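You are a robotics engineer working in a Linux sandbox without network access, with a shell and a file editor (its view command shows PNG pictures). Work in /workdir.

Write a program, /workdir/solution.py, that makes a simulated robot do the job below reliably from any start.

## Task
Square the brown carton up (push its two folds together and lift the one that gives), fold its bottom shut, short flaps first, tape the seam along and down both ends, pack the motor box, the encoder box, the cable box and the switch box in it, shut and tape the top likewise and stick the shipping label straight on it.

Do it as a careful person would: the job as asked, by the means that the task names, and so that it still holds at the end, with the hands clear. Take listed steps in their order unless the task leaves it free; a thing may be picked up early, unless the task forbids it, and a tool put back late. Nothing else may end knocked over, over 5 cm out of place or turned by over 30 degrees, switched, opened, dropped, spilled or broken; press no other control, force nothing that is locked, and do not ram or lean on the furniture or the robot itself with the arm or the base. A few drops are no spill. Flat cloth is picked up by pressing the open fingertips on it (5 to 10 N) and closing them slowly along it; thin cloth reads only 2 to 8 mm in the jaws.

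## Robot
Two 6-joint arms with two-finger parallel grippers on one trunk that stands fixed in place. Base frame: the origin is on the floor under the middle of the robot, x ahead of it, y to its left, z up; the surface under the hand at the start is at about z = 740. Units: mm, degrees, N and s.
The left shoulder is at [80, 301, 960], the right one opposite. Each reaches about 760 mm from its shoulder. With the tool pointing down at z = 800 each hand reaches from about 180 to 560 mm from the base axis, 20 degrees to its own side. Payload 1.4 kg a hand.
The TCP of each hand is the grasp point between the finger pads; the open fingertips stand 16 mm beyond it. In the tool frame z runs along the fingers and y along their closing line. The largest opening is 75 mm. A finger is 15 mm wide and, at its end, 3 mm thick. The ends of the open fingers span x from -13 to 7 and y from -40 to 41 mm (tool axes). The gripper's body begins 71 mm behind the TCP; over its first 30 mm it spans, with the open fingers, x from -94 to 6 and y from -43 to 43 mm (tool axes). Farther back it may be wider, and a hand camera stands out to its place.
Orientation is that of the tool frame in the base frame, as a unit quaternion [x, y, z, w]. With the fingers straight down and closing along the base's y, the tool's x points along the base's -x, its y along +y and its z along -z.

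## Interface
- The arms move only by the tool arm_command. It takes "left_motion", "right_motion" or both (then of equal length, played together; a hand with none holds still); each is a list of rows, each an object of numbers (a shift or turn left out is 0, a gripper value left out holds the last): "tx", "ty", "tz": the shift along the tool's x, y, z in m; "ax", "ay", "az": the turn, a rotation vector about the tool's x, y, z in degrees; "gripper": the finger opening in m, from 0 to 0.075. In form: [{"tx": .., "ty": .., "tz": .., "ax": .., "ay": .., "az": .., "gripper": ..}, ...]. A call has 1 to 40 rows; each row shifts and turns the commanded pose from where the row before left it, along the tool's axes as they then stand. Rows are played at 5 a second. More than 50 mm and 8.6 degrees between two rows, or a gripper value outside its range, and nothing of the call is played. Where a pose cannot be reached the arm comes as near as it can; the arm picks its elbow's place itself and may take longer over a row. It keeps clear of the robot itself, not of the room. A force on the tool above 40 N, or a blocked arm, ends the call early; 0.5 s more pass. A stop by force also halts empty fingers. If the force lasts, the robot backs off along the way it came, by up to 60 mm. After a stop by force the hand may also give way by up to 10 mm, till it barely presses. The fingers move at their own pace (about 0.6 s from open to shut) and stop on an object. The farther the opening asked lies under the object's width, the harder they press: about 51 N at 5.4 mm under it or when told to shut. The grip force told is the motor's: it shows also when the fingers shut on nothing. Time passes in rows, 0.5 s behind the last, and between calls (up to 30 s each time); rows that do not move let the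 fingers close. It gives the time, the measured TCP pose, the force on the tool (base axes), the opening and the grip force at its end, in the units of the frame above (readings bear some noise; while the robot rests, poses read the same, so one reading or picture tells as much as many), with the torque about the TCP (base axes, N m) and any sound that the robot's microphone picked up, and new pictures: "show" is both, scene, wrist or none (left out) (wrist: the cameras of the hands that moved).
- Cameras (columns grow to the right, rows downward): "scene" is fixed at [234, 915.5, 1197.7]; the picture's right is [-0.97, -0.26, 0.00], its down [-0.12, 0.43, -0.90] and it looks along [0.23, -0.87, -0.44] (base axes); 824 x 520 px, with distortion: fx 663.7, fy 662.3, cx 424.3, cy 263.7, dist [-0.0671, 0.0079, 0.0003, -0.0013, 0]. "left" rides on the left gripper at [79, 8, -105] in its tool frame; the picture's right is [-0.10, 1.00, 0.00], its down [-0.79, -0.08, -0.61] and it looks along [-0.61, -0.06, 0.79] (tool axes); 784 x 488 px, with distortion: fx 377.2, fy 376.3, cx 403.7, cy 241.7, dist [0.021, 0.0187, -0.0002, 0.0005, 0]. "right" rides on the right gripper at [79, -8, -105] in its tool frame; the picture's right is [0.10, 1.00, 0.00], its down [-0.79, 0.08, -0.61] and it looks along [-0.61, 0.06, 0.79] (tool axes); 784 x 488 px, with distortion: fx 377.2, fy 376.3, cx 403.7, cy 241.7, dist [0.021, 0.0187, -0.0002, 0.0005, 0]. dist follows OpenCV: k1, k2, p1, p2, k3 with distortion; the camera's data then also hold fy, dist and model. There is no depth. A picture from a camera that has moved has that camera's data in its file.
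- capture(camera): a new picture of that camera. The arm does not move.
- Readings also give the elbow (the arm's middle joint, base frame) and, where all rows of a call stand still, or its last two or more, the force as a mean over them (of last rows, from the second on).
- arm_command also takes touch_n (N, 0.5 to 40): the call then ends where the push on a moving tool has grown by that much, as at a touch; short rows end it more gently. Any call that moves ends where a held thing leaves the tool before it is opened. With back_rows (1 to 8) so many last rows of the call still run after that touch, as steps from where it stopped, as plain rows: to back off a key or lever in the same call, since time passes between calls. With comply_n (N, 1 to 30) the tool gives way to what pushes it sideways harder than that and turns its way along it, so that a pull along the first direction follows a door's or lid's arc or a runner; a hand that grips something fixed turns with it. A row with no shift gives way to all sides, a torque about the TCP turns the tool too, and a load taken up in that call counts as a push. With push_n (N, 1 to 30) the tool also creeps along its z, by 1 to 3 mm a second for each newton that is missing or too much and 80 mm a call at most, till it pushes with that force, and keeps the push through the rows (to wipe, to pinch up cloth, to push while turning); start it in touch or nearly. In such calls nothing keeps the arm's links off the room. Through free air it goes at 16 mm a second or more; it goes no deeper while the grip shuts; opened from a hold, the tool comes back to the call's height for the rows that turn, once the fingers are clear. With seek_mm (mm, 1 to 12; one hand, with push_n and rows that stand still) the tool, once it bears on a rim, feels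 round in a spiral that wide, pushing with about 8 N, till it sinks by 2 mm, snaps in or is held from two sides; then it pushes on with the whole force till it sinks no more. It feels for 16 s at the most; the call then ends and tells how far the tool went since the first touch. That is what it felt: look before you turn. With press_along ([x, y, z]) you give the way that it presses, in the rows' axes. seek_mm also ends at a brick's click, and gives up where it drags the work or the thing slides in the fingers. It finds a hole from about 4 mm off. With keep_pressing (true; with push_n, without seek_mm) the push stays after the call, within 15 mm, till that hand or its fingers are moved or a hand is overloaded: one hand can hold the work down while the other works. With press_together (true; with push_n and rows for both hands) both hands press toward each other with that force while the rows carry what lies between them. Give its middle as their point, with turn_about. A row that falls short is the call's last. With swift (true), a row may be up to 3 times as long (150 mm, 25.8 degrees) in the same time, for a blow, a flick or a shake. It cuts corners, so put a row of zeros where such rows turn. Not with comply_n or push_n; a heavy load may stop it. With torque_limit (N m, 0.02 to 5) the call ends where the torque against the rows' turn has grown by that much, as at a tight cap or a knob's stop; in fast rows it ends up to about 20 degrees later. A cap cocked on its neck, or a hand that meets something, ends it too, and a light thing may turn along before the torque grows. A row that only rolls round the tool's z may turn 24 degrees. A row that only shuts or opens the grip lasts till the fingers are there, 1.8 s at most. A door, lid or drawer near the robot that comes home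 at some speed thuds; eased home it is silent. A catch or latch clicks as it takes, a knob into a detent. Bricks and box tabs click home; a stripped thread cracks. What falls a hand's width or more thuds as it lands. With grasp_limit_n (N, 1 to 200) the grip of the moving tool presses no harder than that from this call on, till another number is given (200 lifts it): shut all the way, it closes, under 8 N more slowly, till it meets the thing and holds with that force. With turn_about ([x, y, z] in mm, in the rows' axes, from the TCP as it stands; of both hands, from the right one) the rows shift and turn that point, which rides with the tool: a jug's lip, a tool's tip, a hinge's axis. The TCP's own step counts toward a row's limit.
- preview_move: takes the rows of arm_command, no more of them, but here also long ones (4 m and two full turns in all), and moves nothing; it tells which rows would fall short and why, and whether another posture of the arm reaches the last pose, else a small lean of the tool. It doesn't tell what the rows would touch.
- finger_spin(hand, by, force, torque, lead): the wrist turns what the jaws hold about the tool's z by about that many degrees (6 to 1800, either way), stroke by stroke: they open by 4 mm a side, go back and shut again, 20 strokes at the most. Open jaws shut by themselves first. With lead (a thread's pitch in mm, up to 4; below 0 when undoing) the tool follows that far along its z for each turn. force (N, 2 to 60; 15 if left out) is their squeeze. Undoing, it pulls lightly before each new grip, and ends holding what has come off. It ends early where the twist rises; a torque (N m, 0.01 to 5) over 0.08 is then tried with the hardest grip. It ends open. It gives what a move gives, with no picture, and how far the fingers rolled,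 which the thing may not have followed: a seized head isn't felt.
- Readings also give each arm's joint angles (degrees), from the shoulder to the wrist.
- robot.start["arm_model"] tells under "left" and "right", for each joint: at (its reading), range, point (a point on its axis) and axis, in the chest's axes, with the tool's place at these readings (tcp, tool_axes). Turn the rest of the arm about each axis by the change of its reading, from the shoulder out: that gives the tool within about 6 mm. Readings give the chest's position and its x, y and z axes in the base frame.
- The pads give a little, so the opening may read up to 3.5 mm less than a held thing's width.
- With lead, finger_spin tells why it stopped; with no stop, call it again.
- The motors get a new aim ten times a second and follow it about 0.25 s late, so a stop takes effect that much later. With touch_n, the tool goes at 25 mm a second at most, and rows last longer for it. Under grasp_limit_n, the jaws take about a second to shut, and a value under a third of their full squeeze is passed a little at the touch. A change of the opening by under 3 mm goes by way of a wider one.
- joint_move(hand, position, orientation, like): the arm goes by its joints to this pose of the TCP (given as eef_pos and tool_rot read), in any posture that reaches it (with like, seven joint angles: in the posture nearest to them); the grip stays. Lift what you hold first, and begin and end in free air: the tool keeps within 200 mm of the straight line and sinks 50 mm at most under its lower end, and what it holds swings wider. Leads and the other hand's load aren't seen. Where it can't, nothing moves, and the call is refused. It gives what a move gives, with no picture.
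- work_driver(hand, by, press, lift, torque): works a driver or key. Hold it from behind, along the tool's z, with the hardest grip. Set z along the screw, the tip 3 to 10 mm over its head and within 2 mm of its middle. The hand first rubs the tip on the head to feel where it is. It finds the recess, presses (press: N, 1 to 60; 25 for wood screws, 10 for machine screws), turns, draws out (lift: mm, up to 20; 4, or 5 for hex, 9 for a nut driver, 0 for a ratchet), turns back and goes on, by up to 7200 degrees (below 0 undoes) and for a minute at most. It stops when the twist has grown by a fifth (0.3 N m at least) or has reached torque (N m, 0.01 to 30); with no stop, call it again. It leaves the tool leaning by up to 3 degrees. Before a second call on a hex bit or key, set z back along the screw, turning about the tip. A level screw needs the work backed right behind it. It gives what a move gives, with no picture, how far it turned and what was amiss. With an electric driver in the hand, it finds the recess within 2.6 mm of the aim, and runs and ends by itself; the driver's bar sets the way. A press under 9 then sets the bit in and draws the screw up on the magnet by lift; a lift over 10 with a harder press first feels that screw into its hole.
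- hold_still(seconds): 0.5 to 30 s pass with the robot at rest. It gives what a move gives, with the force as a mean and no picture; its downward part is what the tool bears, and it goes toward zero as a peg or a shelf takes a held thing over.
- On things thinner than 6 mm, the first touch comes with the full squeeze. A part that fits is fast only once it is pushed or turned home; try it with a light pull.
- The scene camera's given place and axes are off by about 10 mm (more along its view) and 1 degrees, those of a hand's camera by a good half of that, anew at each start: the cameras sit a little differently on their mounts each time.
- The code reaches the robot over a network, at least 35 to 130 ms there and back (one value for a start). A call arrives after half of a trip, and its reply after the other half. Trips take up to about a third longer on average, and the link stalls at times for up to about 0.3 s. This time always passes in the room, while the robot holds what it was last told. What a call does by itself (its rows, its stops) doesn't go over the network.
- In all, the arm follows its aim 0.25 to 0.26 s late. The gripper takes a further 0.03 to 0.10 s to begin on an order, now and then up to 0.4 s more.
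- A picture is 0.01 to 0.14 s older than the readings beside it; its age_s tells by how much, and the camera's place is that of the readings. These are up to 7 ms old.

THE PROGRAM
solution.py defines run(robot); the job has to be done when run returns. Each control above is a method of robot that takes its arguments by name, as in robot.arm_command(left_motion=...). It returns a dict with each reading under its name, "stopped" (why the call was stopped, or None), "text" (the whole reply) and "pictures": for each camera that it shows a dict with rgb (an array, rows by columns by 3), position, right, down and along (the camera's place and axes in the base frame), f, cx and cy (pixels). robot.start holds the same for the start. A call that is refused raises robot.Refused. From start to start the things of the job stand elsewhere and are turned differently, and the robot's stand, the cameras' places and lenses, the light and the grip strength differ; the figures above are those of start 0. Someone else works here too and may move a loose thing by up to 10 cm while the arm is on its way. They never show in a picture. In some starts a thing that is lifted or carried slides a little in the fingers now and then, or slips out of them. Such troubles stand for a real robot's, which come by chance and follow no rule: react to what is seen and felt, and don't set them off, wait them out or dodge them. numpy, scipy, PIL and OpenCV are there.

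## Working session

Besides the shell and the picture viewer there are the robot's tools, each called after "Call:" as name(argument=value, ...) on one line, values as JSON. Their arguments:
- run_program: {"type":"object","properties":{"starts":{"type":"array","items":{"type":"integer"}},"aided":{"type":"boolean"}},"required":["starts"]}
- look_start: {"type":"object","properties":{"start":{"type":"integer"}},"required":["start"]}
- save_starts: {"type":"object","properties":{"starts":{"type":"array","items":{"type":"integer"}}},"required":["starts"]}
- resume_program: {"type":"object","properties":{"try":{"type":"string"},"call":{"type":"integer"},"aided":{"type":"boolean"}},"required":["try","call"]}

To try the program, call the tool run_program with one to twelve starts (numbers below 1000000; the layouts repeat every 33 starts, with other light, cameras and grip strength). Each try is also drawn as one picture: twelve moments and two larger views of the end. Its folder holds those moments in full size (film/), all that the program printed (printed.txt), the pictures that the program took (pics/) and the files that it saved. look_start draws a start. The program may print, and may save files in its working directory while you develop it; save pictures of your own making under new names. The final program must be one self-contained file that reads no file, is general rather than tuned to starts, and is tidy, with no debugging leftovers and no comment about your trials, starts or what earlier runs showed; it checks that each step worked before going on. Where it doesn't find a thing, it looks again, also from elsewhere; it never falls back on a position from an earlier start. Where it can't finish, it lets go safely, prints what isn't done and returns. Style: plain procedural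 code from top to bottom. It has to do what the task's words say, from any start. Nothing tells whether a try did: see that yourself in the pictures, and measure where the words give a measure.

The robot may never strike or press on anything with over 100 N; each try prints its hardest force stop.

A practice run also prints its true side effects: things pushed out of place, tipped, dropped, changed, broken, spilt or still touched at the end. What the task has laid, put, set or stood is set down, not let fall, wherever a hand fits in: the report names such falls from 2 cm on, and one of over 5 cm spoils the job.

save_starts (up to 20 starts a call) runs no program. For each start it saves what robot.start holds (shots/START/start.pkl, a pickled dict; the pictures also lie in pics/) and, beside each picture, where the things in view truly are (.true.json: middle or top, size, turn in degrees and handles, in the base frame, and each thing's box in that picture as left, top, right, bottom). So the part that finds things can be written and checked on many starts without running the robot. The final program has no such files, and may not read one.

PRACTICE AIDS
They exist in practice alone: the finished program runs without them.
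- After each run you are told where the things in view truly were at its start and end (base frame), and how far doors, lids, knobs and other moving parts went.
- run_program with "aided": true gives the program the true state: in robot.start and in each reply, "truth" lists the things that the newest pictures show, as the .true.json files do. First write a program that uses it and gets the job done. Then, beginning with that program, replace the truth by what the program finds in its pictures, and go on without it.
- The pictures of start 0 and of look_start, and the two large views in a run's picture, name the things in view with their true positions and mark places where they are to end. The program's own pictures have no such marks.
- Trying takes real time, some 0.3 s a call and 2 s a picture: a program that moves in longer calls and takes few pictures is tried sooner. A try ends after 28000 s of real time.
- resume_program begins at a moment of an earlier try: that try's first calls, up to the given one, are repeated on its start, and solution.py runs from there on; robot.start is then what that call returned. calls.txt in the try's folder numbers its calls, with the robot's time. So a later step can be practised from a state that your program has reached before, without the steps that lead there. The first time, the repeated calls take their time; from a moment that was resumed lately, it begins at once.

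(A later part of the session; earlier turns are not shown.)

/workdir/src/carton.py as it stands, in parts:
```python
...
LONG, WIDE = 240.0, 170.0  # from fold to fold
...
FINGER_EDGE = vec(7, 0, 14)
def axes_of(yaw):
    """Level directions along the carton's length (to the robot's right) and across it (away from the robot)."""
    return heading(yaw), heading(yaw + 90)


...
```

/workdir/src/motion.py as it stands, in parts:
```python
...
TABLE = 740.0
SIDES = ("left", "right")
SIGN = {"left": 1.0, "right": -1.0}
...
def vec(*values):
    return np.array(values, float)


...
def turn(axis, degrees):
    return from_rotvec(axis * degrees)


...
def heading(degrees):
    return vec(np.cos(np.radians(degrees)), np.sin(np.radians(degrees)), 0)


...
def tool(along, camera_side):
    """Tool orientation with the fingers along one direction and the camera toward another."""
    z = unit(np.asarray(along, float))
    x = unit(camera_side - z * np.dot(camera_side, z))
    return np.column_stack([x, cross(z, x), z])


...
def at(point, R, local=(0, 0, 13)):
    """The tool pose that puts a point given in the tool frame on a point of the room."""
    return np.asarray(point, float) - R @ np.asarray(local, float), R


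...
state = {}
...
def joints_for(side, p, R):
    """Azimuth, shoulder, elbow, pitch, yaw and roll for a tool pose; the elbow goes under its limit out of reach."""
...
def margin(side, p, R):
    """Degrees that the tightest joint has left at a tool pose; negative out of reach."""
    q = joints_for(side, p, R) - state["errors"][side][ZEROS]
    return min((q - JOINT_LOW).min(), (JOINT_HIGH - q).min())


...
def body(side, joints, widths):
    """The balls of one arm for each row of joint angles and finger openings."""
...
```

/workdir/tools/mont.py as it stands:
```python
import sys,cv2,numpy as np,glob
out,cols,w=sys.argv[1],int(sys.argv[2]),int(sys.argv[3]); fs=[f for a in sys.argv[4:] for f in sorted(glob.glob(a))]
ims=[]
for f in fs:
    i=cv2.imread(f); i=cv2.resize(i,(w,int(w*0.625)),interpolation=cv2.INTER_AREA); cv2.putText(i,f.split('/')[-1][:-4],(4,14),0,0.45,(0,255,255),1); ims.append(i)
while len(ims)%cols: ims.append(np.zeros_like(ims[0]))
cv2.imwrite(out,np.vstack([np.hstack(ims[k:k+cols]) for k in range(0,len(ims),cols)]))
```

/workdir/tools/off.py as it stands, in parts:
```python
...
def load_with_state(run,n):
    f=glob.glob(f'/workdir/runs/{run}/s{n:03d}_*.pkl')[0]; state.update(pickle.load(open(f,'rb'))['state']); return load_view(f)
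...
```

```bash
cd /workdir && cat tools/off.py | head -40; cat > /tmp/t20.py <<'EOF'
exec(open('/workdir/tools/off.py').read())
import itertools
np.set_printoptions(precision=0,suppress=True)
v=load_with_state('098_start2',55)
for s in SIDES: state['errors'][s]=np.zeros(16)
def wh(side, point, yaw, pitch, spread, gap=0.0, push=0.0):
    u, v = axes_of(yaw)
    n, a, b = SIGN[side] * u, np.radians(spread), np.radians(pitch)
    R = tool(np.cos(a) * n + np.sin(a) * (np.cos(b) * v - np.sin(b) * Z), n)
    return at(point - (LONG / 2 + 4 + gap) * n, R, FINGER_EDGE)
def mins(middle,goal,below,ahead,grasp,p0,a0,a1,total=90):
    out=[]
    for t in (0,.25,.5,.75,1):
        a=np.radians(90*t)
        point = middle + (goal - middle) * t + (below * np.cos(a) + ahead * np.sin(a) + (12 if 0<t<1 else 0)) * Z
        point = point + turn(heading(-90), -90 * t) @ (grasp[0] * X + grasp[1] * Z)
        for gap in (-14,) + ((28,) if t in (0,1) else ()):
          for s in SIDES:
            out.append(margin(s,*wh(s,point,-90,p0+total*t,a0+(a1-a0)*t,gap)))
    return min(out)
for name,below,ahead in (('t1',89,136),('t2',136,89),('t3',89,54)):
  res=[]
  rng=(itertools.product((-20,0,20),(-40,-20,0,20,40)) if name!='t2' else itertools.product((-40,-20,0,20,40),(-20,0,20)))
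  for g in rng:
    best=max((min(mins(vec(x,20,740),vec(400,20,740),below,ahead,g,p0,a0,a1) for x in (375,425)),p0,a0,a1) for p0 in (10,20,30,40) for a0 in (25,35,45) for a1 in (25,35,45,55))
    print(name,g,np.round(best,1))
EOF
python3 /tmp/t20.py
```

```text
"""offline access to saved views"""
import sys,pickle,numpy as np,os,glob,json,time
os.chdir('/tmp')
G=globals(); exec(open('/workdir/solution.py').read(),G)
def load_view(f):
    d=pickle.load(open(f,'rb')); side=f[:-4].split('_')[-1]; shot=dict(d['cam'],rgb=cv2.imread(f[:-4]+'.png')[...,::-1].copy())
    state['reading']=d['reading']; G['picture']=lambda c:shot
    if side not in state['mount']:
        p,R=pose_for(side,read_joints(side)); p=p-state['errors'][side][SEAT]; state['mount'][side]=R.T@(shot['position']-p),R.T@camera_axes(shot)
    v=snapshot(side); v['rgb']=shot['rgb']; v['file']=f; v['truth']={t['name']:t for t in d['truth'] or []}; return v
def reset():
    state.update(aim={},sent={},room={},mount={},load=dict.fromkeys(SIDES),errors={s:np.zeros(16) for s in SIDES},carried={s:[] for s in SIDES},greys={s:[] for s in SIDES})
reset()
def load_run(run,pat='cal'):
    return [load_view(f) for f in sorted(glob.glob(f'/workdir/runs/{run}/s*_{pat}_*.pkl')) if 'scene' not in f]
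def all_truth(V):
    T={}
    for v in V: T.update(v['truth'])
    return T
def draw(v,items,cam=None,gain=1.3):
    im=np.clip(v['rgb'][...,::-1]*gain,0,255).astype('uint8'); cam=cam or camera_pose(v)
    fr=cv2.resize(v['free'].astype('uint8'),v['shape'][::-1],interpolation=cv2.INTER_NEAREST); im[fr==0]//=2; im[fr==0,0]+=60
    for shape,colour,place in items:
        P,px,n,ok=find_edges(v,cam,shape,place,colour,5)
        for p,o,q in zip(project(v,cam,placed(P,place)),ok,px):
            cv2.circle(im,tuple((p*8).astype(int)),12,(0,255,0) if o and np.linalg.norm(p-q)<2 else (0,255,255) if o else (255,0,255),-1,shift=3)
    return im
def montage(ims,cols,w,f='/tmp/a.png'):
    ims=[cv2.resize(i,(w,int(w*i.shape[0]/i.shape[1])),interpolation=cv2.INTER_AREA) for i in ims]; ims+=[ims[0]*0]*(-len(ims)%cols)
    cv2.imwrite(f,np.vstack([np.hstack(ims[k:k+cols]) for k in range(0,len(ims),cols)]))
def crop(v,shape,colour,place,size=200,gain=1.3):
    cam=camera_pose(v); px=project(v,cam,placed(np.concatenate(shape),place)); c=(px.min(0)+px.max(0))/2; h=max((px.max(0)-px.min(0)).max()*.65,20); k=size/(2*h)
    im=np.clip(v['rgb'][...,::-1]*gain,0,255).astype('uint8'); fr=cv2.resize(v['free'].astype('uint8'),v['shape'][::-1],interpolation=cv2.INTER_NEAREST); im[fr==0]//=2; im[fr==0,0]+=60
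    M=np.array([[k,0,-k*(c[0]-h)],[0,k,-k*(c[1]-h)]]); im=cv2.warpAffine(im,M,(size,size),flags=cv2.INTER_LINEAR); m=cv2.warpAffine(layer(v,colour)[0],M,(size,size))/255
    cv2.drawContours(im,cv2.findContours((m>.5).astype('uint8'),cv2.RETR_LIST,cv2.CHAIN_APPROX_NONE)[0],-1,(255,255,0),1)
    P,q,n,ok=find_edges(v,cam,shape,place,colour,5)
    for p,o,e in zip(project(v,cam,placed(P,place)) if len(P) else [],ok,q):
        cv2.circle(im,tuple((M@np.r_[p,1]*8).astype(int)),12,(0,255,0) if o and np.linalg.norm(p-e)<3 else (0,255,255) if o else (255,0,255),-1,shift=3)
    cv2.putText(im,os.path.basename(v['file'])[1:3]+v['side'][0],(2,12),0,.4,(255,255,255),1)
    return im
t1 (-20, -40) [ 5. 40. 45. 25.]
t1 (-20, -20) [ 2. 40. 45. 25.]
t1 (-20, 0) [ 5. 30. 25. 35.]
t1 (-20, 20) [ 5. 30. 45. 25.]
t1 (-20, 40) [ 1. 30. 45. 25.]
t1 (0, -40) [ 8. 40. 45. 25.]
t1 (0, -20) [ 6. 30. 25. 55.]
t1 (0, 0) [10. 30. 25. 35.]
t1 (0, 20) [ 7. 30. 45. 25.]
t1 (0, 40) [ 5. 20. 25. 55.]
t1 (20, -40) [11. 40. 45. 25.]
t1 (20, -20) [11. 30. 25. 55.]
t1 (20, 0) [13. 30. 25. 25.]
t1 (20, 20) [10. 30. 45. 25.]
t1 (20, 40) [ 9. 20. 25. 55.]
t2 (-40, -20) [ 6. 40. 45. 25.]
t2 (-40, 0) [11. 30. 25. 25.]
t2 (-40, 20) [ 8. 30. 35. 25.]
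t2 (-20, -20) [11. 30. 25. 55.]
t2 (-20, 0) [14. 30. 35. 25.]
t2 (-20, 20) [11. 30. 35. 25.]
t2 (0, -20) [14. 30. 25. 55.]
t2 (0, 0) [17. 30. 35. 25.]
t2 (0, 20) [13. 30. 45. 25.]
t2 (20, -20) [18. 30. 35. 35.]
t2 (20, 0) [19. 30. 45. 25.]
t2 (20, 20) [16. 30. 45. 25.]
t2 (40, -20) [18. 30. 45. 25.]
t2 (40, 0) [19. 30. 45. 25.]
t2 (40, 20) [18. 30. 45. 35.]
t3 (-20, -40) [11. 40. 25. 45.]
t3 (-20, -20) [13. 40. 35. 25.]
t3 (-20, 0) [10. 40. 45. 25.]
t3 (-20, 20) [ 9. 30. 25. 55.]
t3 (-20, 40) [11. 30. 35. 25.]
t3 (0, -40) [16. 40. 25. 35.]
t3 (0, -20) [15. 40. 45. 25.]
t3 (0, 0) [11. 40. 45. 25.]
t3 (0, 20) [14. 30. 25. 45.]
t3 (0, 40) [13. 30. 45. 25.]
t3 (20, -40) [18. 40. 35. 25.]
t3 (20, -20) [17. 40. 45. 25.]
t3 (20, 0) [14. 30. 25. 55.]
t3 (20, 20) [17. 30. 35. 45.]
t3 (20, 40) [15. 30. 45. 35.]
```

```bash
cd /workdir && cat > /tmp/t21.py <<'EOF'
exec(open('/tmp/t20.py').read().split('def mins')[0])
def mins(middle,goal,below,ahead,grasp,p0,a0,a1,total=90):
    out=[];low=[]
    for t in (0,.25,.5,.75,1):
        a=np.radians(90*t)
        point = middle + (goal - middle) * t + (below * np.cos(a) + ahead * np.sin(a) + (12 if 0<t<1 else 0)) * Z
        point = point + turn(heading(-90), -90 * t) @ (grasp[0] * X + grasp[1] * Z)
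        for gap in (-14,) + ((28,) if t in (0,1) else ()):
          for s in SIDES:
            pose=wh(s,point,-90,p0+total*t,a0+(a1-a0)*t,gap)
            out.append(margin(s,*pose))
            if t in (0,1) and gap>0:
                b,r=body(s,joints_for(s,*pose)[None],np.full(1,75.)); low.append((b[0,:,2]-r).min()-TABLE)
    return min(out),min(low[:2]),min(low[2:])
for name,below,ahead,gs in (('t1',89,136,((0,0),(10,0),(20,0))),('t2',136,89,((0,0),(10,0))),('t3',89,54,((-15,0),(-25,0),(-25,-15),(-25,15)))):
  for g in gs:
    for p0 in (28,34):
      print(name,g,p0,' | '.join(f"a{a}: "+' '.join(f"{mins(vec(x,20,740),vec(gx,20,740),below,ahead,g,p0,a,a)[0]:.0f}" for x,gx in ((345,365),(375,400),(425,400),(470,435)))+' low %.0f %.0f'%mins(vec(400,20,740),vec(400,20,740),below,ahead,g,p0,a,a)[1:] for a in (28,34,42)))
EOF
python3 /tmp/t21.py
```

```text
t1 (0, 0) 28 a28: -2 6 12 7 low 21 74 | a34: -4 4 12 6 low 25 83 | a42: -7 2 10 5 low 32 95
t1 (0, 0) 34 a28: 7 7 7 1 low 20 71 | a34: 6 6 6 -0 low 26 80 | a42: 5 4 4 -2 low 34 91
t1 (10, 0) 28 a28: 1 9 14 8 low 21 64 | a34: -1 7 13 8 low 25 73 | a42: -4 5 12 6 low 32 85
t1 (10, 0) 34 a28: 9 8 8 2 low 20 61 | a34: 8 7 7 1 low 26 70 | a42: 7 6 6 -1 low 34 81
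t1 (20, 0) 28 a28: 4 11 15 10 low 21 54 | a34: 2 9 15 9 low 25 63 | a42: -1 7 14 8 low 32 75
t1 (20, 0) 34 a28: 12 10 10 4 low 20 51 | a34: 11 9 9 3 low 26 60 | a42: 10 7 7 0 low 34 71
t2 (0, 0) 28 a28: 10 17 18 13 low 68 27 | a34: 10 17 19 13 low 72 36 | a42: 10 16 18 11 low 79 48
t2 (0, 0) 34 a28: 17 13 13 7 low 67 24 | a34: 16 13 13 6 low 73 33 | a42: 11 11 11 4 low 81 44
t2 (10, 0) 28 a28: 13 17 18 14 low 68 17 | a34: 12 18 19 14 low 72 26 | a42: 12 18 18 13 low 79 38
t2 (10, 0) 34 a28: 17 14 14 8 low 67 14 | a34: 17 14 14 7 low 73 23 | a42: 14 12 12 5 low 81 34
t3 (-15, 0) 28 a28: -6 2 14 15 low 21 7 | a34: -9 0 13 15 low 25 16 | a42: -12 -2 11 14 low 32 28
t3 (-15, 0) 34 a28: 2 11 15 9 low 20 4 | a34: 1 10 15 8 low 26 13 | a42: -0 9 14 6 low 34 24
t3 (-25, 0) 28 a28: -9 -0 12 14 low 21 17 | a34: -12 -3 10 14 low 25 26 | a42: -16 -5 8 13 low 32 38
t3 (-25, 0) 34 a28: -1 8 14 8 low 20 14 | a34: -2 7 14 7 low 26 23 | a42: -4 6 12 5 low 34 34
t3 (-25, -15) 28 a28: -13 -3 10 17 low 6 17 | a34: -16 -6 8 17 low 10 26 | a42: -20 -9 5 16 low 17 38
t3 (-25, -15) 34 a28: -4 5 17 11 low 5 14 | a34: -6 3 16 10 low 11 23 | a42: -9 2 15 8 low 19 34
t3 (-25, 15) 28 a28: -6 3 15 11 low 36 17 | a34: -8 1 14 11 low 40 26 | a42: -11 -1 12 9 low 47 38
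t3 (-25, 15) 34 a28: 3 12 12 5 low 35 14 | a34: 3 11 11 4 low 41 23 | a42: 2 9 9 2 low 49 34
```

```bash
cd /workdir && awk '/^STEP 2/{f=1} f' runs/102_start36/log.txt | grep -v 'snap' | cut -c1-330 | head -30
```

```text
STEP 2 squaring the carton | call 85 t=122.8 rt=228 cpu=20
#86 t=126.6 look_from L[ 185.3  147.4 1013.7] e[-0.1 -1.5 -0.8] F[ 2.  -0.4 -1.3] w75.0 R[ 186.6 -175.8 1017.9] e[ 0.4 -1.   2.9] F[1.2 0.2 1.3] w74.8 
   FIT card [300.9 -16.9 -89.8] sd [0.6 2.9 0.3] share 0.45 views 2
   FIT card [300.8   7.8 -90.5] sd [0.5 3.1 0.3] share 0.41 views 2
   FIT card [293.3 -48.7 -66.5] sd [ 7.1 15.1  0.9] share 0.20 views 2
   FIT card [300.9   6.3 -90.6] sd [0.4 3.9 0.3] share 0.31 views 2
   FIT card [301.1 -17.5 -90.4] sd [0.4 2.8 0.2] share 0.33 views 2
   FIT card [280.9 -32.5 -44.8] sd [1.2 1.2 0.5] share 0.06 views 2
   FIT card [315.2 -66.  -83.1] sd [0.8 1.8 0.4] share 0.25 views 2
   FIT card [293.8 -26.5 -38.1] sd [1.  1.1 0.5] share 0.05 views 2
   FIT card [315.  -98.4 -82.7] sd [1.  3.1 0.5] share 0.23 views 2
   PLAN look_from 0.3s gap 0 arms ends 37 r:right shoulder, 0 arms
#89 t=131.1 look_from L[ 115.6   84.5 1013.1] e[-1.1  3.5 -1.5] F[ 0.8  1.1 -0.9] w75.0 R[ 127.7 -113.5 1022.7] e[ 0.5 -0.3  4.2] F[-0.1 -0.5  1.7] w74.8 
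   FIT card [307.6 -15.1 -81.1] sd [1.  1.3 0.6] share 0.22 views 4
   FIT card [300.8   0.4 -90.4] sd [0.5 1.4 0.3] share 0.25 views 4
   FIT card [300.7 -10.  -90.5] sd [0.4 2.1 0.3] share 0.17 views 4
   FIT card [301.  -28.  -90.4] sd [0.4 1.8 0.2] share 0.18 views 4
   FIT card [332.5 -45.6 -37. ] sd [1.7 1.6 0.6] share 0.07 views 4
   FIT card [ 323.6  -67.  -102.7] sd [0.8 1.3 0.4] share 0.06 views 4
   FIT card [294.5 -21.  -43.5] sd [1.1 1.  0.4] share 0.04 views 4
   FIT card [295.6 -26.4 -36.5] sd [1.1 1.1 0.5] share 0.04 views 4
   FIT card [310.6 -60.4 -84.9] sd [0.8 0.8 0.4] share 0.11 views 4
   PLAN look_from 0.5s gap 0 arms ends 0 arms, 37 r:right shoulder
#92 t=137.2 look_from L[ 224.4  197.7 1053.3] e[-1.2  0.1 -0.6] F[-0.9 -1.2  0.8] w75.0 R[ 229.2 -195.1 1015.3] e[-2.  -2.2  0.3] F[-1.  -0.3 -0.2] w74.8 
   FIT card [278.7 -14.7 -67.6] sd [0.4 0.6 0.2] share 0.69 views 6
   FIT card [297.7  -0.4 -86.9] sd [0.5 1.4 0.3] share 0.24 views 6
   FIT card [301.2 -12.  -89.2] sd [0.5 1.4 0.3] share 0.21 views 6
   FIT card [309.3 -18.7 -86.1] sd [0.5 1.1 0.3] share 0.15 views 6
   FIT card [286.8 -35.6 -52.8] sd [0.9 1.  0.5] share 0.05 views 6
   FIT card [294.  -30.3 -35.2] sd [1.1 1.  0.5] share 0.04 views 6
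```

```bash
cd /workdir && awk '/^STEP 17/{f=1} f' runs/102_start52/log.txt | cut -c1-260 | head -50; cat src/label.py
```

```text
STEP 17 taking the label | call 382 t=749.3 rt=1223 cpu=50
#385 t=752.1 take_label L[ 289.9  331.8 1038.2] e[-0.1  1.8 -1.8] F[-0.2 -1.8 -1.4] w74.9 
#386 t=754.8 look_from R[ 570.2 -323.4  940.2] e[4.9 2.9 7.5] F[1.9 0.  0. ] w74.9 
#387 t=756.1 look_from L[ 289.4  332.4 1038.1] e[-0.6  2.4 -1.9] F[-0.1 -0.3 -0.1] w74.9 R[ 575.8 -325.   941.1] e[10.5  1.3  8.5] F[-8.  -0.4 -2.2] w74.9 
snap s103_findlabel_right call 388
   FIT white [ 656.4 -350.2  -77.9] sd [0.5 0.4 0.6] share 0.51 views 1
#389 t=758.2 look_from R[ 516.9 -401.5 1015.1] e[0.1 2.4 1.6] F[-0.9 -0.4  0.6] w74.9 
snap s104_findlabel_right call 390
   FIT white [ 656.4 -350.2  -77.9] sd [0.5 0.4 0.6] share 0.34 views 2
   FIT white [896.   -2.  -55.9] sd [5.6 4.  3.8] share 0.45 views 1
   FIT white [892.1   9.1 -72.7] sd [ 5.   9.7 10.8] share 0.32 views 1
#391 t=763.3 look_from R[ 541.8 -270.  1018.8] e[ 0.7 -0.1  1.5] F[ 0.6 -0.1  0.6] w74.9 
snap s105_findlabel_right call 392
   FIT white [ 656.4 -350.2  -77.9] sd [0.5 0.4 0.6] share 0.27 views 3
   FIT white [892.1   9.1 -72.7] sd [ 5.   9.7 10.8] share 0.32 views 1
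   FIT white [ 953.  -199.6  -83.8] sd [4.8 1.1 2.1] share 0.14 views 2
   TROUBLE Failed('the label is nowhere to be seen') ['take_label:1824', 'find_label:1066', 'find:831']
snap s106_trouble_scene call 393
   TRUE c[479.0, 24.0, 792.0] yaw-92.0 tilt90 babo=90 bato=90 frbo=90 frto=90 leto=90 lewa=88 rito=90
#394 t=764.8 get_clear L[ 281.   336.2 1070.3] e[ 0.8 -0.6 -1. ] F[-1.4 -0.8 -3. ] w74.9 R[ 554.  -271.1 1057.6] e[19.2 -1.4  4.8] F[-3.6 -0.1 -3.7] w74.9 
#395 t=765.6 get_clear L[ 280.8  336.5 1070.7] e[ 0.5 -0.2 -0.7] F[-0.1 -0.1 -0.9] w74.9 R[ 558.3 -270.6 1060. ] e[23.5 -1.   7.2] F[-3.6  0.5 -2.4] w74.9 
#396 t=766.3 get_clear L[ 280.8  336.5 1070.7] e[ 0.5 -0.2 -0.7] F[-0.1  0.  -1.1] w74.9 R[ 558.3 -270.6 1060. ] e[23.5 -1.   7.2] F[-3.3  0.8 -3.8] w74.9 
#397 t=767.1 get_clear L[ 290.   332.1 1039.7] e[-0.   2.1 -0.3] F[2.3 0.7 3.1] w74.9 
#398 t=767.8 settle L[ 290.1  330.8 1039.7] e[ 0.1  0.8 -0.3] F[ 0.6 -0.4  0. ] w74.9 R[ 558.3 -270.6 1060. ] e[23.5 -1.   7.2] F[-2.8 -0.1 -2.9] w74.9 
#399 t=771.2 get_clear R[ 290.8 -330.1 1042.9] e[ 0.8 -0.1  2.9] F[-0.3  1.1 -1.3] w74.9 
#400 t=772.0 settle L[ 290.1  330.5 1039.7] e[ 0.1  0.5 -0.3] F[ 0.2  0.6 -0.5] w74.9 R[ 290.1 -330.5 1040.8] e[ 0.1 -0.5  0.8] F[1.  0.5 0.4] w74.9 
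#401 t=772.8 take_label L[ 290.1  330.5 1039.7] e[ 0.1  0.5 -0.3] F[-0.4  1.7  0.1] w74.9 
#402 t=775.2 look_from R[ 565.6 -327.8  929. ] e[ 0.3 -1.5 -3.6] F[ 3.8 -0.2  0. ] w74.9 
snap s107_findlabel_right call 403
   FIT white [ 660.6 -347.6  -77.6] sd [0.5 0.4 0.7] share 0.64 views 1
#404 t=780.5 take_label R[ 557.7 -368.3  874.6] e[ 1.  -1.  -4.5] F[ 5.  -2.8 -2.7] w33.6 
#405 t=781.8 take_label R[ 567.3 -367.6  833.7] e[-4.  -3.5 12.6] F[-13.8  -0.7   8.5] w33.3 
#406 t=783.2 take_label R[ 567.9 -368.2  835.6] e[-37.6 -11.6  16.5] F[ 3.4 -0.7 -1.2] w33.6 stops so far: 1, the hardest at 40 N ; stopped in row 5 (right hand): the force on the tool passed its limit at 40 N (the readings are from after the stop); the comman
   TROUBLE Failed('a move was stopped: stopped in row 5 (right hand): the force on the tool passed its limit at 40 N (the readings are from after the stop); the commanded pose is now the measured one') ['take_label:1838', 'move:284', 'play:2188', 'play:269']
snap s108_trouble_scene call 407
   TRUE c[479.0, 24.0, 792.0] yaw-92.0 tilt90 babo=90 bato=90 frbo=90 frto=90 leto=90 lewa=88 rito=90
#408 t=784.3 get_clear L[ 280.   335.1 1073.5] e[-0.7  0.1  1.1] F[ 0.7 -1.9 -0.9] w74.9 R[ 549.9 -372.5  850.7] e[ 4.   2.2 -4.8] F[ 2.  -0.9 -1.4] w33.6 stops so far: 1, the hardest at 40 N
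#409 t=785.4 get_clear L[ 280.4  335.5 1073.6] e[-0.3  0.5  1.1] F[ 0.8 -0.2 -0.4] w74.9 R[ 527.5 -377.9  907.5] e[ 3.5  3.4 -2.9] F[ 3.  -0.6 -2. ] w33.6 stops so far: 1, the hardest at 40 N
#410 t=786.6 get_clear L[ 280.4  335.5 1073.6] e[-0.3  0.5  1.1] F[-0.2  0.3 -0.9] w74.9 R[ 524.5 -376.   965.8] e[ 0.5  5.4 -4.6] F[ 1.1 -0.3  0.8] w33.6 stops so far: 1, the hardest at 40 N
#411 t=787.4 get_clear L[ 291.7  332.  1043.2] e[1.7 2.  3.2] F[0.5 1.2 1.4] w74.9 stops so far: 1, the hardest at 40 N
#412 t=788.1 settle L[ 289.9  330.6 1040.4] e[-0.1  0.6  0.4] F[1.4 0.  0.3] w74.9 R[ 524.5 -376.   965.8] e[ 0.5  5.4 -4.6] F[ 0.1  0.7 -0.4] w33.6 stops so far: 1, the hardest at 40 N
#413 t=792.2 get_clear R[ 291.6 -324.3 1036. ] e[ 1.6  5.7 -4. ] F[-2.7  1.1 -2.7] w33.6 stops so far: 1, the hardest at 40 N
#414 t=793.0 settle L[ 289.8  330.9 1040.4] e[-0.2  0.9  0.4] F[1.5 0.4 0.9] w74.9 R[ 289.6 -330.  1038.9] e[-0.4  0.  -1.1] F[ 0.1  1.1 -1.1] w33.6 stops so far: 1, the hardest at 40 N
#415 t=793.8 take_label L[ 289.8  330.9 1040.4] e[-0.2  0.9  0.4] F[0.5 0.6 0.1] w74.9 stops so far: 1, the hardest at 40 N
#416 t=796.0 look_from R[ 587.  -335.6  922.7] e[-0.8 -1.3 -4. ] F[-6.9  0.  -2.4] w74.9 stops so far: 1, the hardest at 40 N
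snap s109_findlabel_right call 417
   FIT white [ 645.7 -350.1  -77.9] sd [0.4 0.3 0.5] share 0.50 views 1
   FIT white [ 905.3 -436.9  -79.3] sd [6.2 1.6 2.1] share 0.69 views 1
#418 t=798.4 look_from R[ 554.  -403.7 1009.8] e[ 1.6 -0.2 -3.7] F[7.1 0.  1.9] w74.9 stops so far: 1, the hardest at 40 N
snap s110_findlabel_right call 419


# ---------------------------------------------------------------- label

LABEL_LENGTH, LABEL_BITE = 114.0, 15.0
LABEL_ON_CARTON = [block((-57, 57), (-38, 38), (UPRIGHT_TOP - 2 - TABLE,))]
PINCH = vec(-3, 0, 15)


def pinch_off_line(point, azimuth):
    """How far the right fingertips stand to the left of a level line, and by how much they are turned from it."""
    return vec((tip("right", PINCH) - point) @ heading(azimuth + 90), wrap(bearing(measured("right")[1][:, 2]) - azimuth))


def take_label():
    """Pinch the end that stands out from the feeder and peel the label off; notes how it sits in the fingers."""
    rest("left")
    find_label(state["label"][0])
    middle, yaw = state["label"]
    bite = middle + (LABEL_BITE - LABEL_LENGTH / 2) * heading(yaw + 90) + 73 * Z

    def poses(skew, tilt):
        return [at(bite - back * heading(yaw + 90 + skew) + lift * Z, leaning(yaw + 90 + skew, tilt, 90), PINCH)
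                for back, lift in ((50, 60), (35, 2), (0, 0), (15, 12), (30, 42), (50, 100))]

    grasps = [(skew, tilt) for gap in (8, 0) for skew in (0, -12, 12, -24, 24) for tilt in (66, 60, 54)
              if fits("right", poses(skew, tilt), 34, ("feeder",), gap)]
    require(grasps, "the label is out of reach")
    above, before, pinching, *peeling = poses(*grasps[0])
    swing(right=above, grips={"right": 34})
    move(speed=80, right=before)
    move(speed=40, right=pinching)
    grip(2, right=0)
    state["label_in_hand"] = pinch_off_line(middle, yaw + 90)
    dev_note('label in hand', grasps[0], *state["label_in_hand"])
    move(speed=45, right=peeling)
    view = snapshot("right")
    require(coverage([view], LABEL_ON_FEEDER, (*middle[:2], yaw), "white") < 0.5, "the label stayed on the feeder")
    state["carried"]["right"] = [(-3, 0, z, 30) for z in (45, 85)]


def dab(spot, yaw, lift=0.0, push=0.0):
    return pressing("left", at(spot + lift * Z, leaning(yaw, 30, -90), PINCH), -push * Z)


def lay_label():
    """Lay the label's free end on the near flap, hold it there and let go of the other end."""
    (middle, yaw), (u, v) = state["carton"], axes_of(state["carton"][1])
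    place = middle - 42 * v
    free_end = place + (UPRIGHT_TOP - 2 - TABLE) * Z - (LABEL_LENGTH / 2 - 11) * u
    aside, skew = state["label_in_hand"]

    def held(slope, lift=0.0, back=0.0, tilt=66):
        reach = (LABEL_LENGTH - LABEL_BITE) * (np.cos(np.radians(slope)) * u + np.sin(np.radians(slope)) * Z)
        return at(free_end + reach + lift * Z + back * u - aside * v, leaning(yaw + 180 + skew, tilt, 90), PINCH)

    swing(right=held(38, 45), left=dab(free_end - 30 * u, yaw, 80), grips={"left": 0})
    move(speed=50, right=held(38, 15))
    dev_note('label hover', *pinch_off_line(place, yaw + 180))
    aside, skew = 2 * state["label_in_hand"] - pinch_off_line(place, yaw + 180)
    move(speed=50, right=[held(38), held(28), held(18), held(9)])
    dev_note('label laid', *pinch_off_line(place, yaw + 180))
    move(speed=60, left=[dab(free_end + along * u, yaw, *how) for along in (12, 40) for how in ((14,), (0, 8), (0, 8), (14,))][:-1])
    state["carried"]["right"], state["label"] = [], (place, yaw)
    grip(2, right=10)
    move(speed=60, right=[held(9, 0, 25), held(9, 25, 55, 60), held(9, 70, 95, 45)])
    dev('label_free')
    move(speed=110, left=dab(free_end + 40 * u, yaw, 30))


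def press_label():
    """Press the label down all over, and see that it lies straight."""
    (middle, yaw), (u, v) = state["label"], axes_of(state["label"][1])
    spots = [middle + (UPRIGHT_TOP - 2 - TABLE) * Z + along * u + (k % 3 - 1) * 23 * v for k, along in enumerate(range(-49, 50, 7))]
    swing(left=dab(spots[0], yaw, 30), grips={"left": 0})
    move(speed=110, left=[dab(spot, yaw, *how) for spot in spots for how in ((16,), (0, 8), (0, 8), (0, 8), (16,))] + [dab(spots[-1], yaw, 70)])
    place = locate(find_carton(state["stage"]), LABEL_ON_CARTON, "white", around(middle, yaw, 60, 30), 0.35)
    dev_label(place)
    require(place is not None, "the label is not to be seen on the carton")
    state["label"] = on_table(place)
    require(abs(wrap(place[2] - state["carton"][1], 90)) < 10, "the label does not lie straight")
```

```bash
cd /workdir && grep -n 'FIT white\|label' runs/102_start52/log.txt | grep -v '^[0-9]*:#' | head -8 | cut -c1-200; awk '/^STEP 17/{f=1} f' runs/102_start52/log.txt | grep 'TROUBLE\|FIT white\|NOTE' | cut -c1-200 | tail -12; grep -n 'label\|feeder' runs/102_start52/printed.txt | head; python3 tools/mont.py /tmp/m.png 3 620 runs/102_start52/s103_*.png runs/102_start52/s104_*.png runs/102_start52/s106_*.png runs/102_start52/s107_*.png runs/102_start52/s108_*.png runs/102_start52/s109_*.png;  awk '/^STEP 2/{f=1} f' runs/102_start36/log.txt | grep -v 'snap\|FIT' | cut -c1-420 | sed -n 7,12p
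```

```text
72:   FIT white [ 625.3 -348.8  -75.8] sd [1.1 0.8 1.3] share 0.75 views 2
610:STEP 17 taking the label | call 382 t=749.3 rt=1223 cpu=50
614:snap s103_findlabel_right call 388
615:   FIT white [ 656.4 -350.2  -77.9] sd [0.5 0.4 0.6] share 0.51 views 1
617:snap s104_findlabel_right call 390
618:   FIT white [ 656.4 -350.2  -77.9] sd [0.5 0.4 0.6] share 0.34 views 2
619:   FIT white [896.   -2.  -55.9] sd [5.6 4.  3.8] share 0.45 views 1
620:   FIT white [892.1   9.1 -72.7] sd [ 5.   9.7 10.8] share 0.32 views 1
   FIT white [ 645.7 -350.1  -77.9] sd [0.4 0.3 0.5] share 0.50 views 1
   FIT white [ 905.3 -436.9  -79.3] sd [6.2 1.6 2.1] share 0.69 views 1
   FIT white [ 645.7 -350.1  -77.9] sd [0.4 0.3 0.5] share 0.45 views 2
   FIT white [ 812.3 -507.5  -19.7] sd [14.6 37.3  2.9] share 0.33 views 1
   FIT white [ 838.3 -490.6 -111.2] sd [14.5 37.3  4.4] share 0.19 views 1
   FIT white [ 645.7 -350.1  -77.9] sd [0.4 0.3 0.5] share 0.37 views 3
   FIT white [ 809.5 -515.3  -18.1] sd [14.2 37.4  3. ] share 0.32 views 1
   TROUBLE Failed('the label is nowhere to be seen') ['take_label:1824', 'find_label:1066', 'find:831']
   FIT white [ 643.2 -349.9  -77.7] sd [0.3 0.3 0.5] share 0.50 views 1
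   FIT white [ 643.6 -351.1  -77.4] sd [0.3 0.4 0.6] share 0.52 views 2
   FIT white [ 630.4 -353.9  -77.2] sd [0.5 0.4 0.6] share 0.55 views 3
   TROUBLE Failed('the label is nowhere to be seen') ['take_label:1824', 'find_label:1066', 'find:831']
2:Trouble: the label is nowhere to be seen.
4:Trouble: the label is nowhere to be seen.
5:Trouble: the label is nowhere to be seen.
6:Not done: taking the label; laying it on the carton; pressing it down; clearing the hands.
   CARTON flat [278.7 -14.7] -67.6 err u 1.6 v 1.4 yaw 0.4
   TRUE c[245.0, 65.0, 742.0] yaw-68.0 tilt0 babo=0 bato=0 frto=0 lebo=0 leto=0 lewa=2
   PLAN drag_flat 0.0s gap 7 l:platform ends 37 r:right shoulder, 7 l:platform
#95 t=142.2 drag_flat L[230.9 103.9 815.7] e[0.2 0.1 1. ] F[-1.   0.7  0.2] w0.0 R[ 328.1 -132.9  817.7] e[-2.2  0.8  3. ] F[-2.8 -2.5 -0.1] w0.0 
#96 t=143.8 drag_flat L[231.5 103.4 773.7] e[ 6.7 -7.  14.9] F[-0.4 -0.6  0.1] w0.0 R[ 330.3 -131.6  765.6] e[8.7 7.3 9.5] F[-2.  -0.2  1.8] w0.0 left hand out of reach, approached as far as the arm can: row 5 (row 5: the arm would meet the robot's body; short by 11.0 mm and 0.0 degrees)
   TROUBLE OutOfReach('an arm could not go where it was sent') ['square_up:1966', 'bring_flat:1959', 'drag_flat:1175', 'move:284', 'play:2188', 'play:269']
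```

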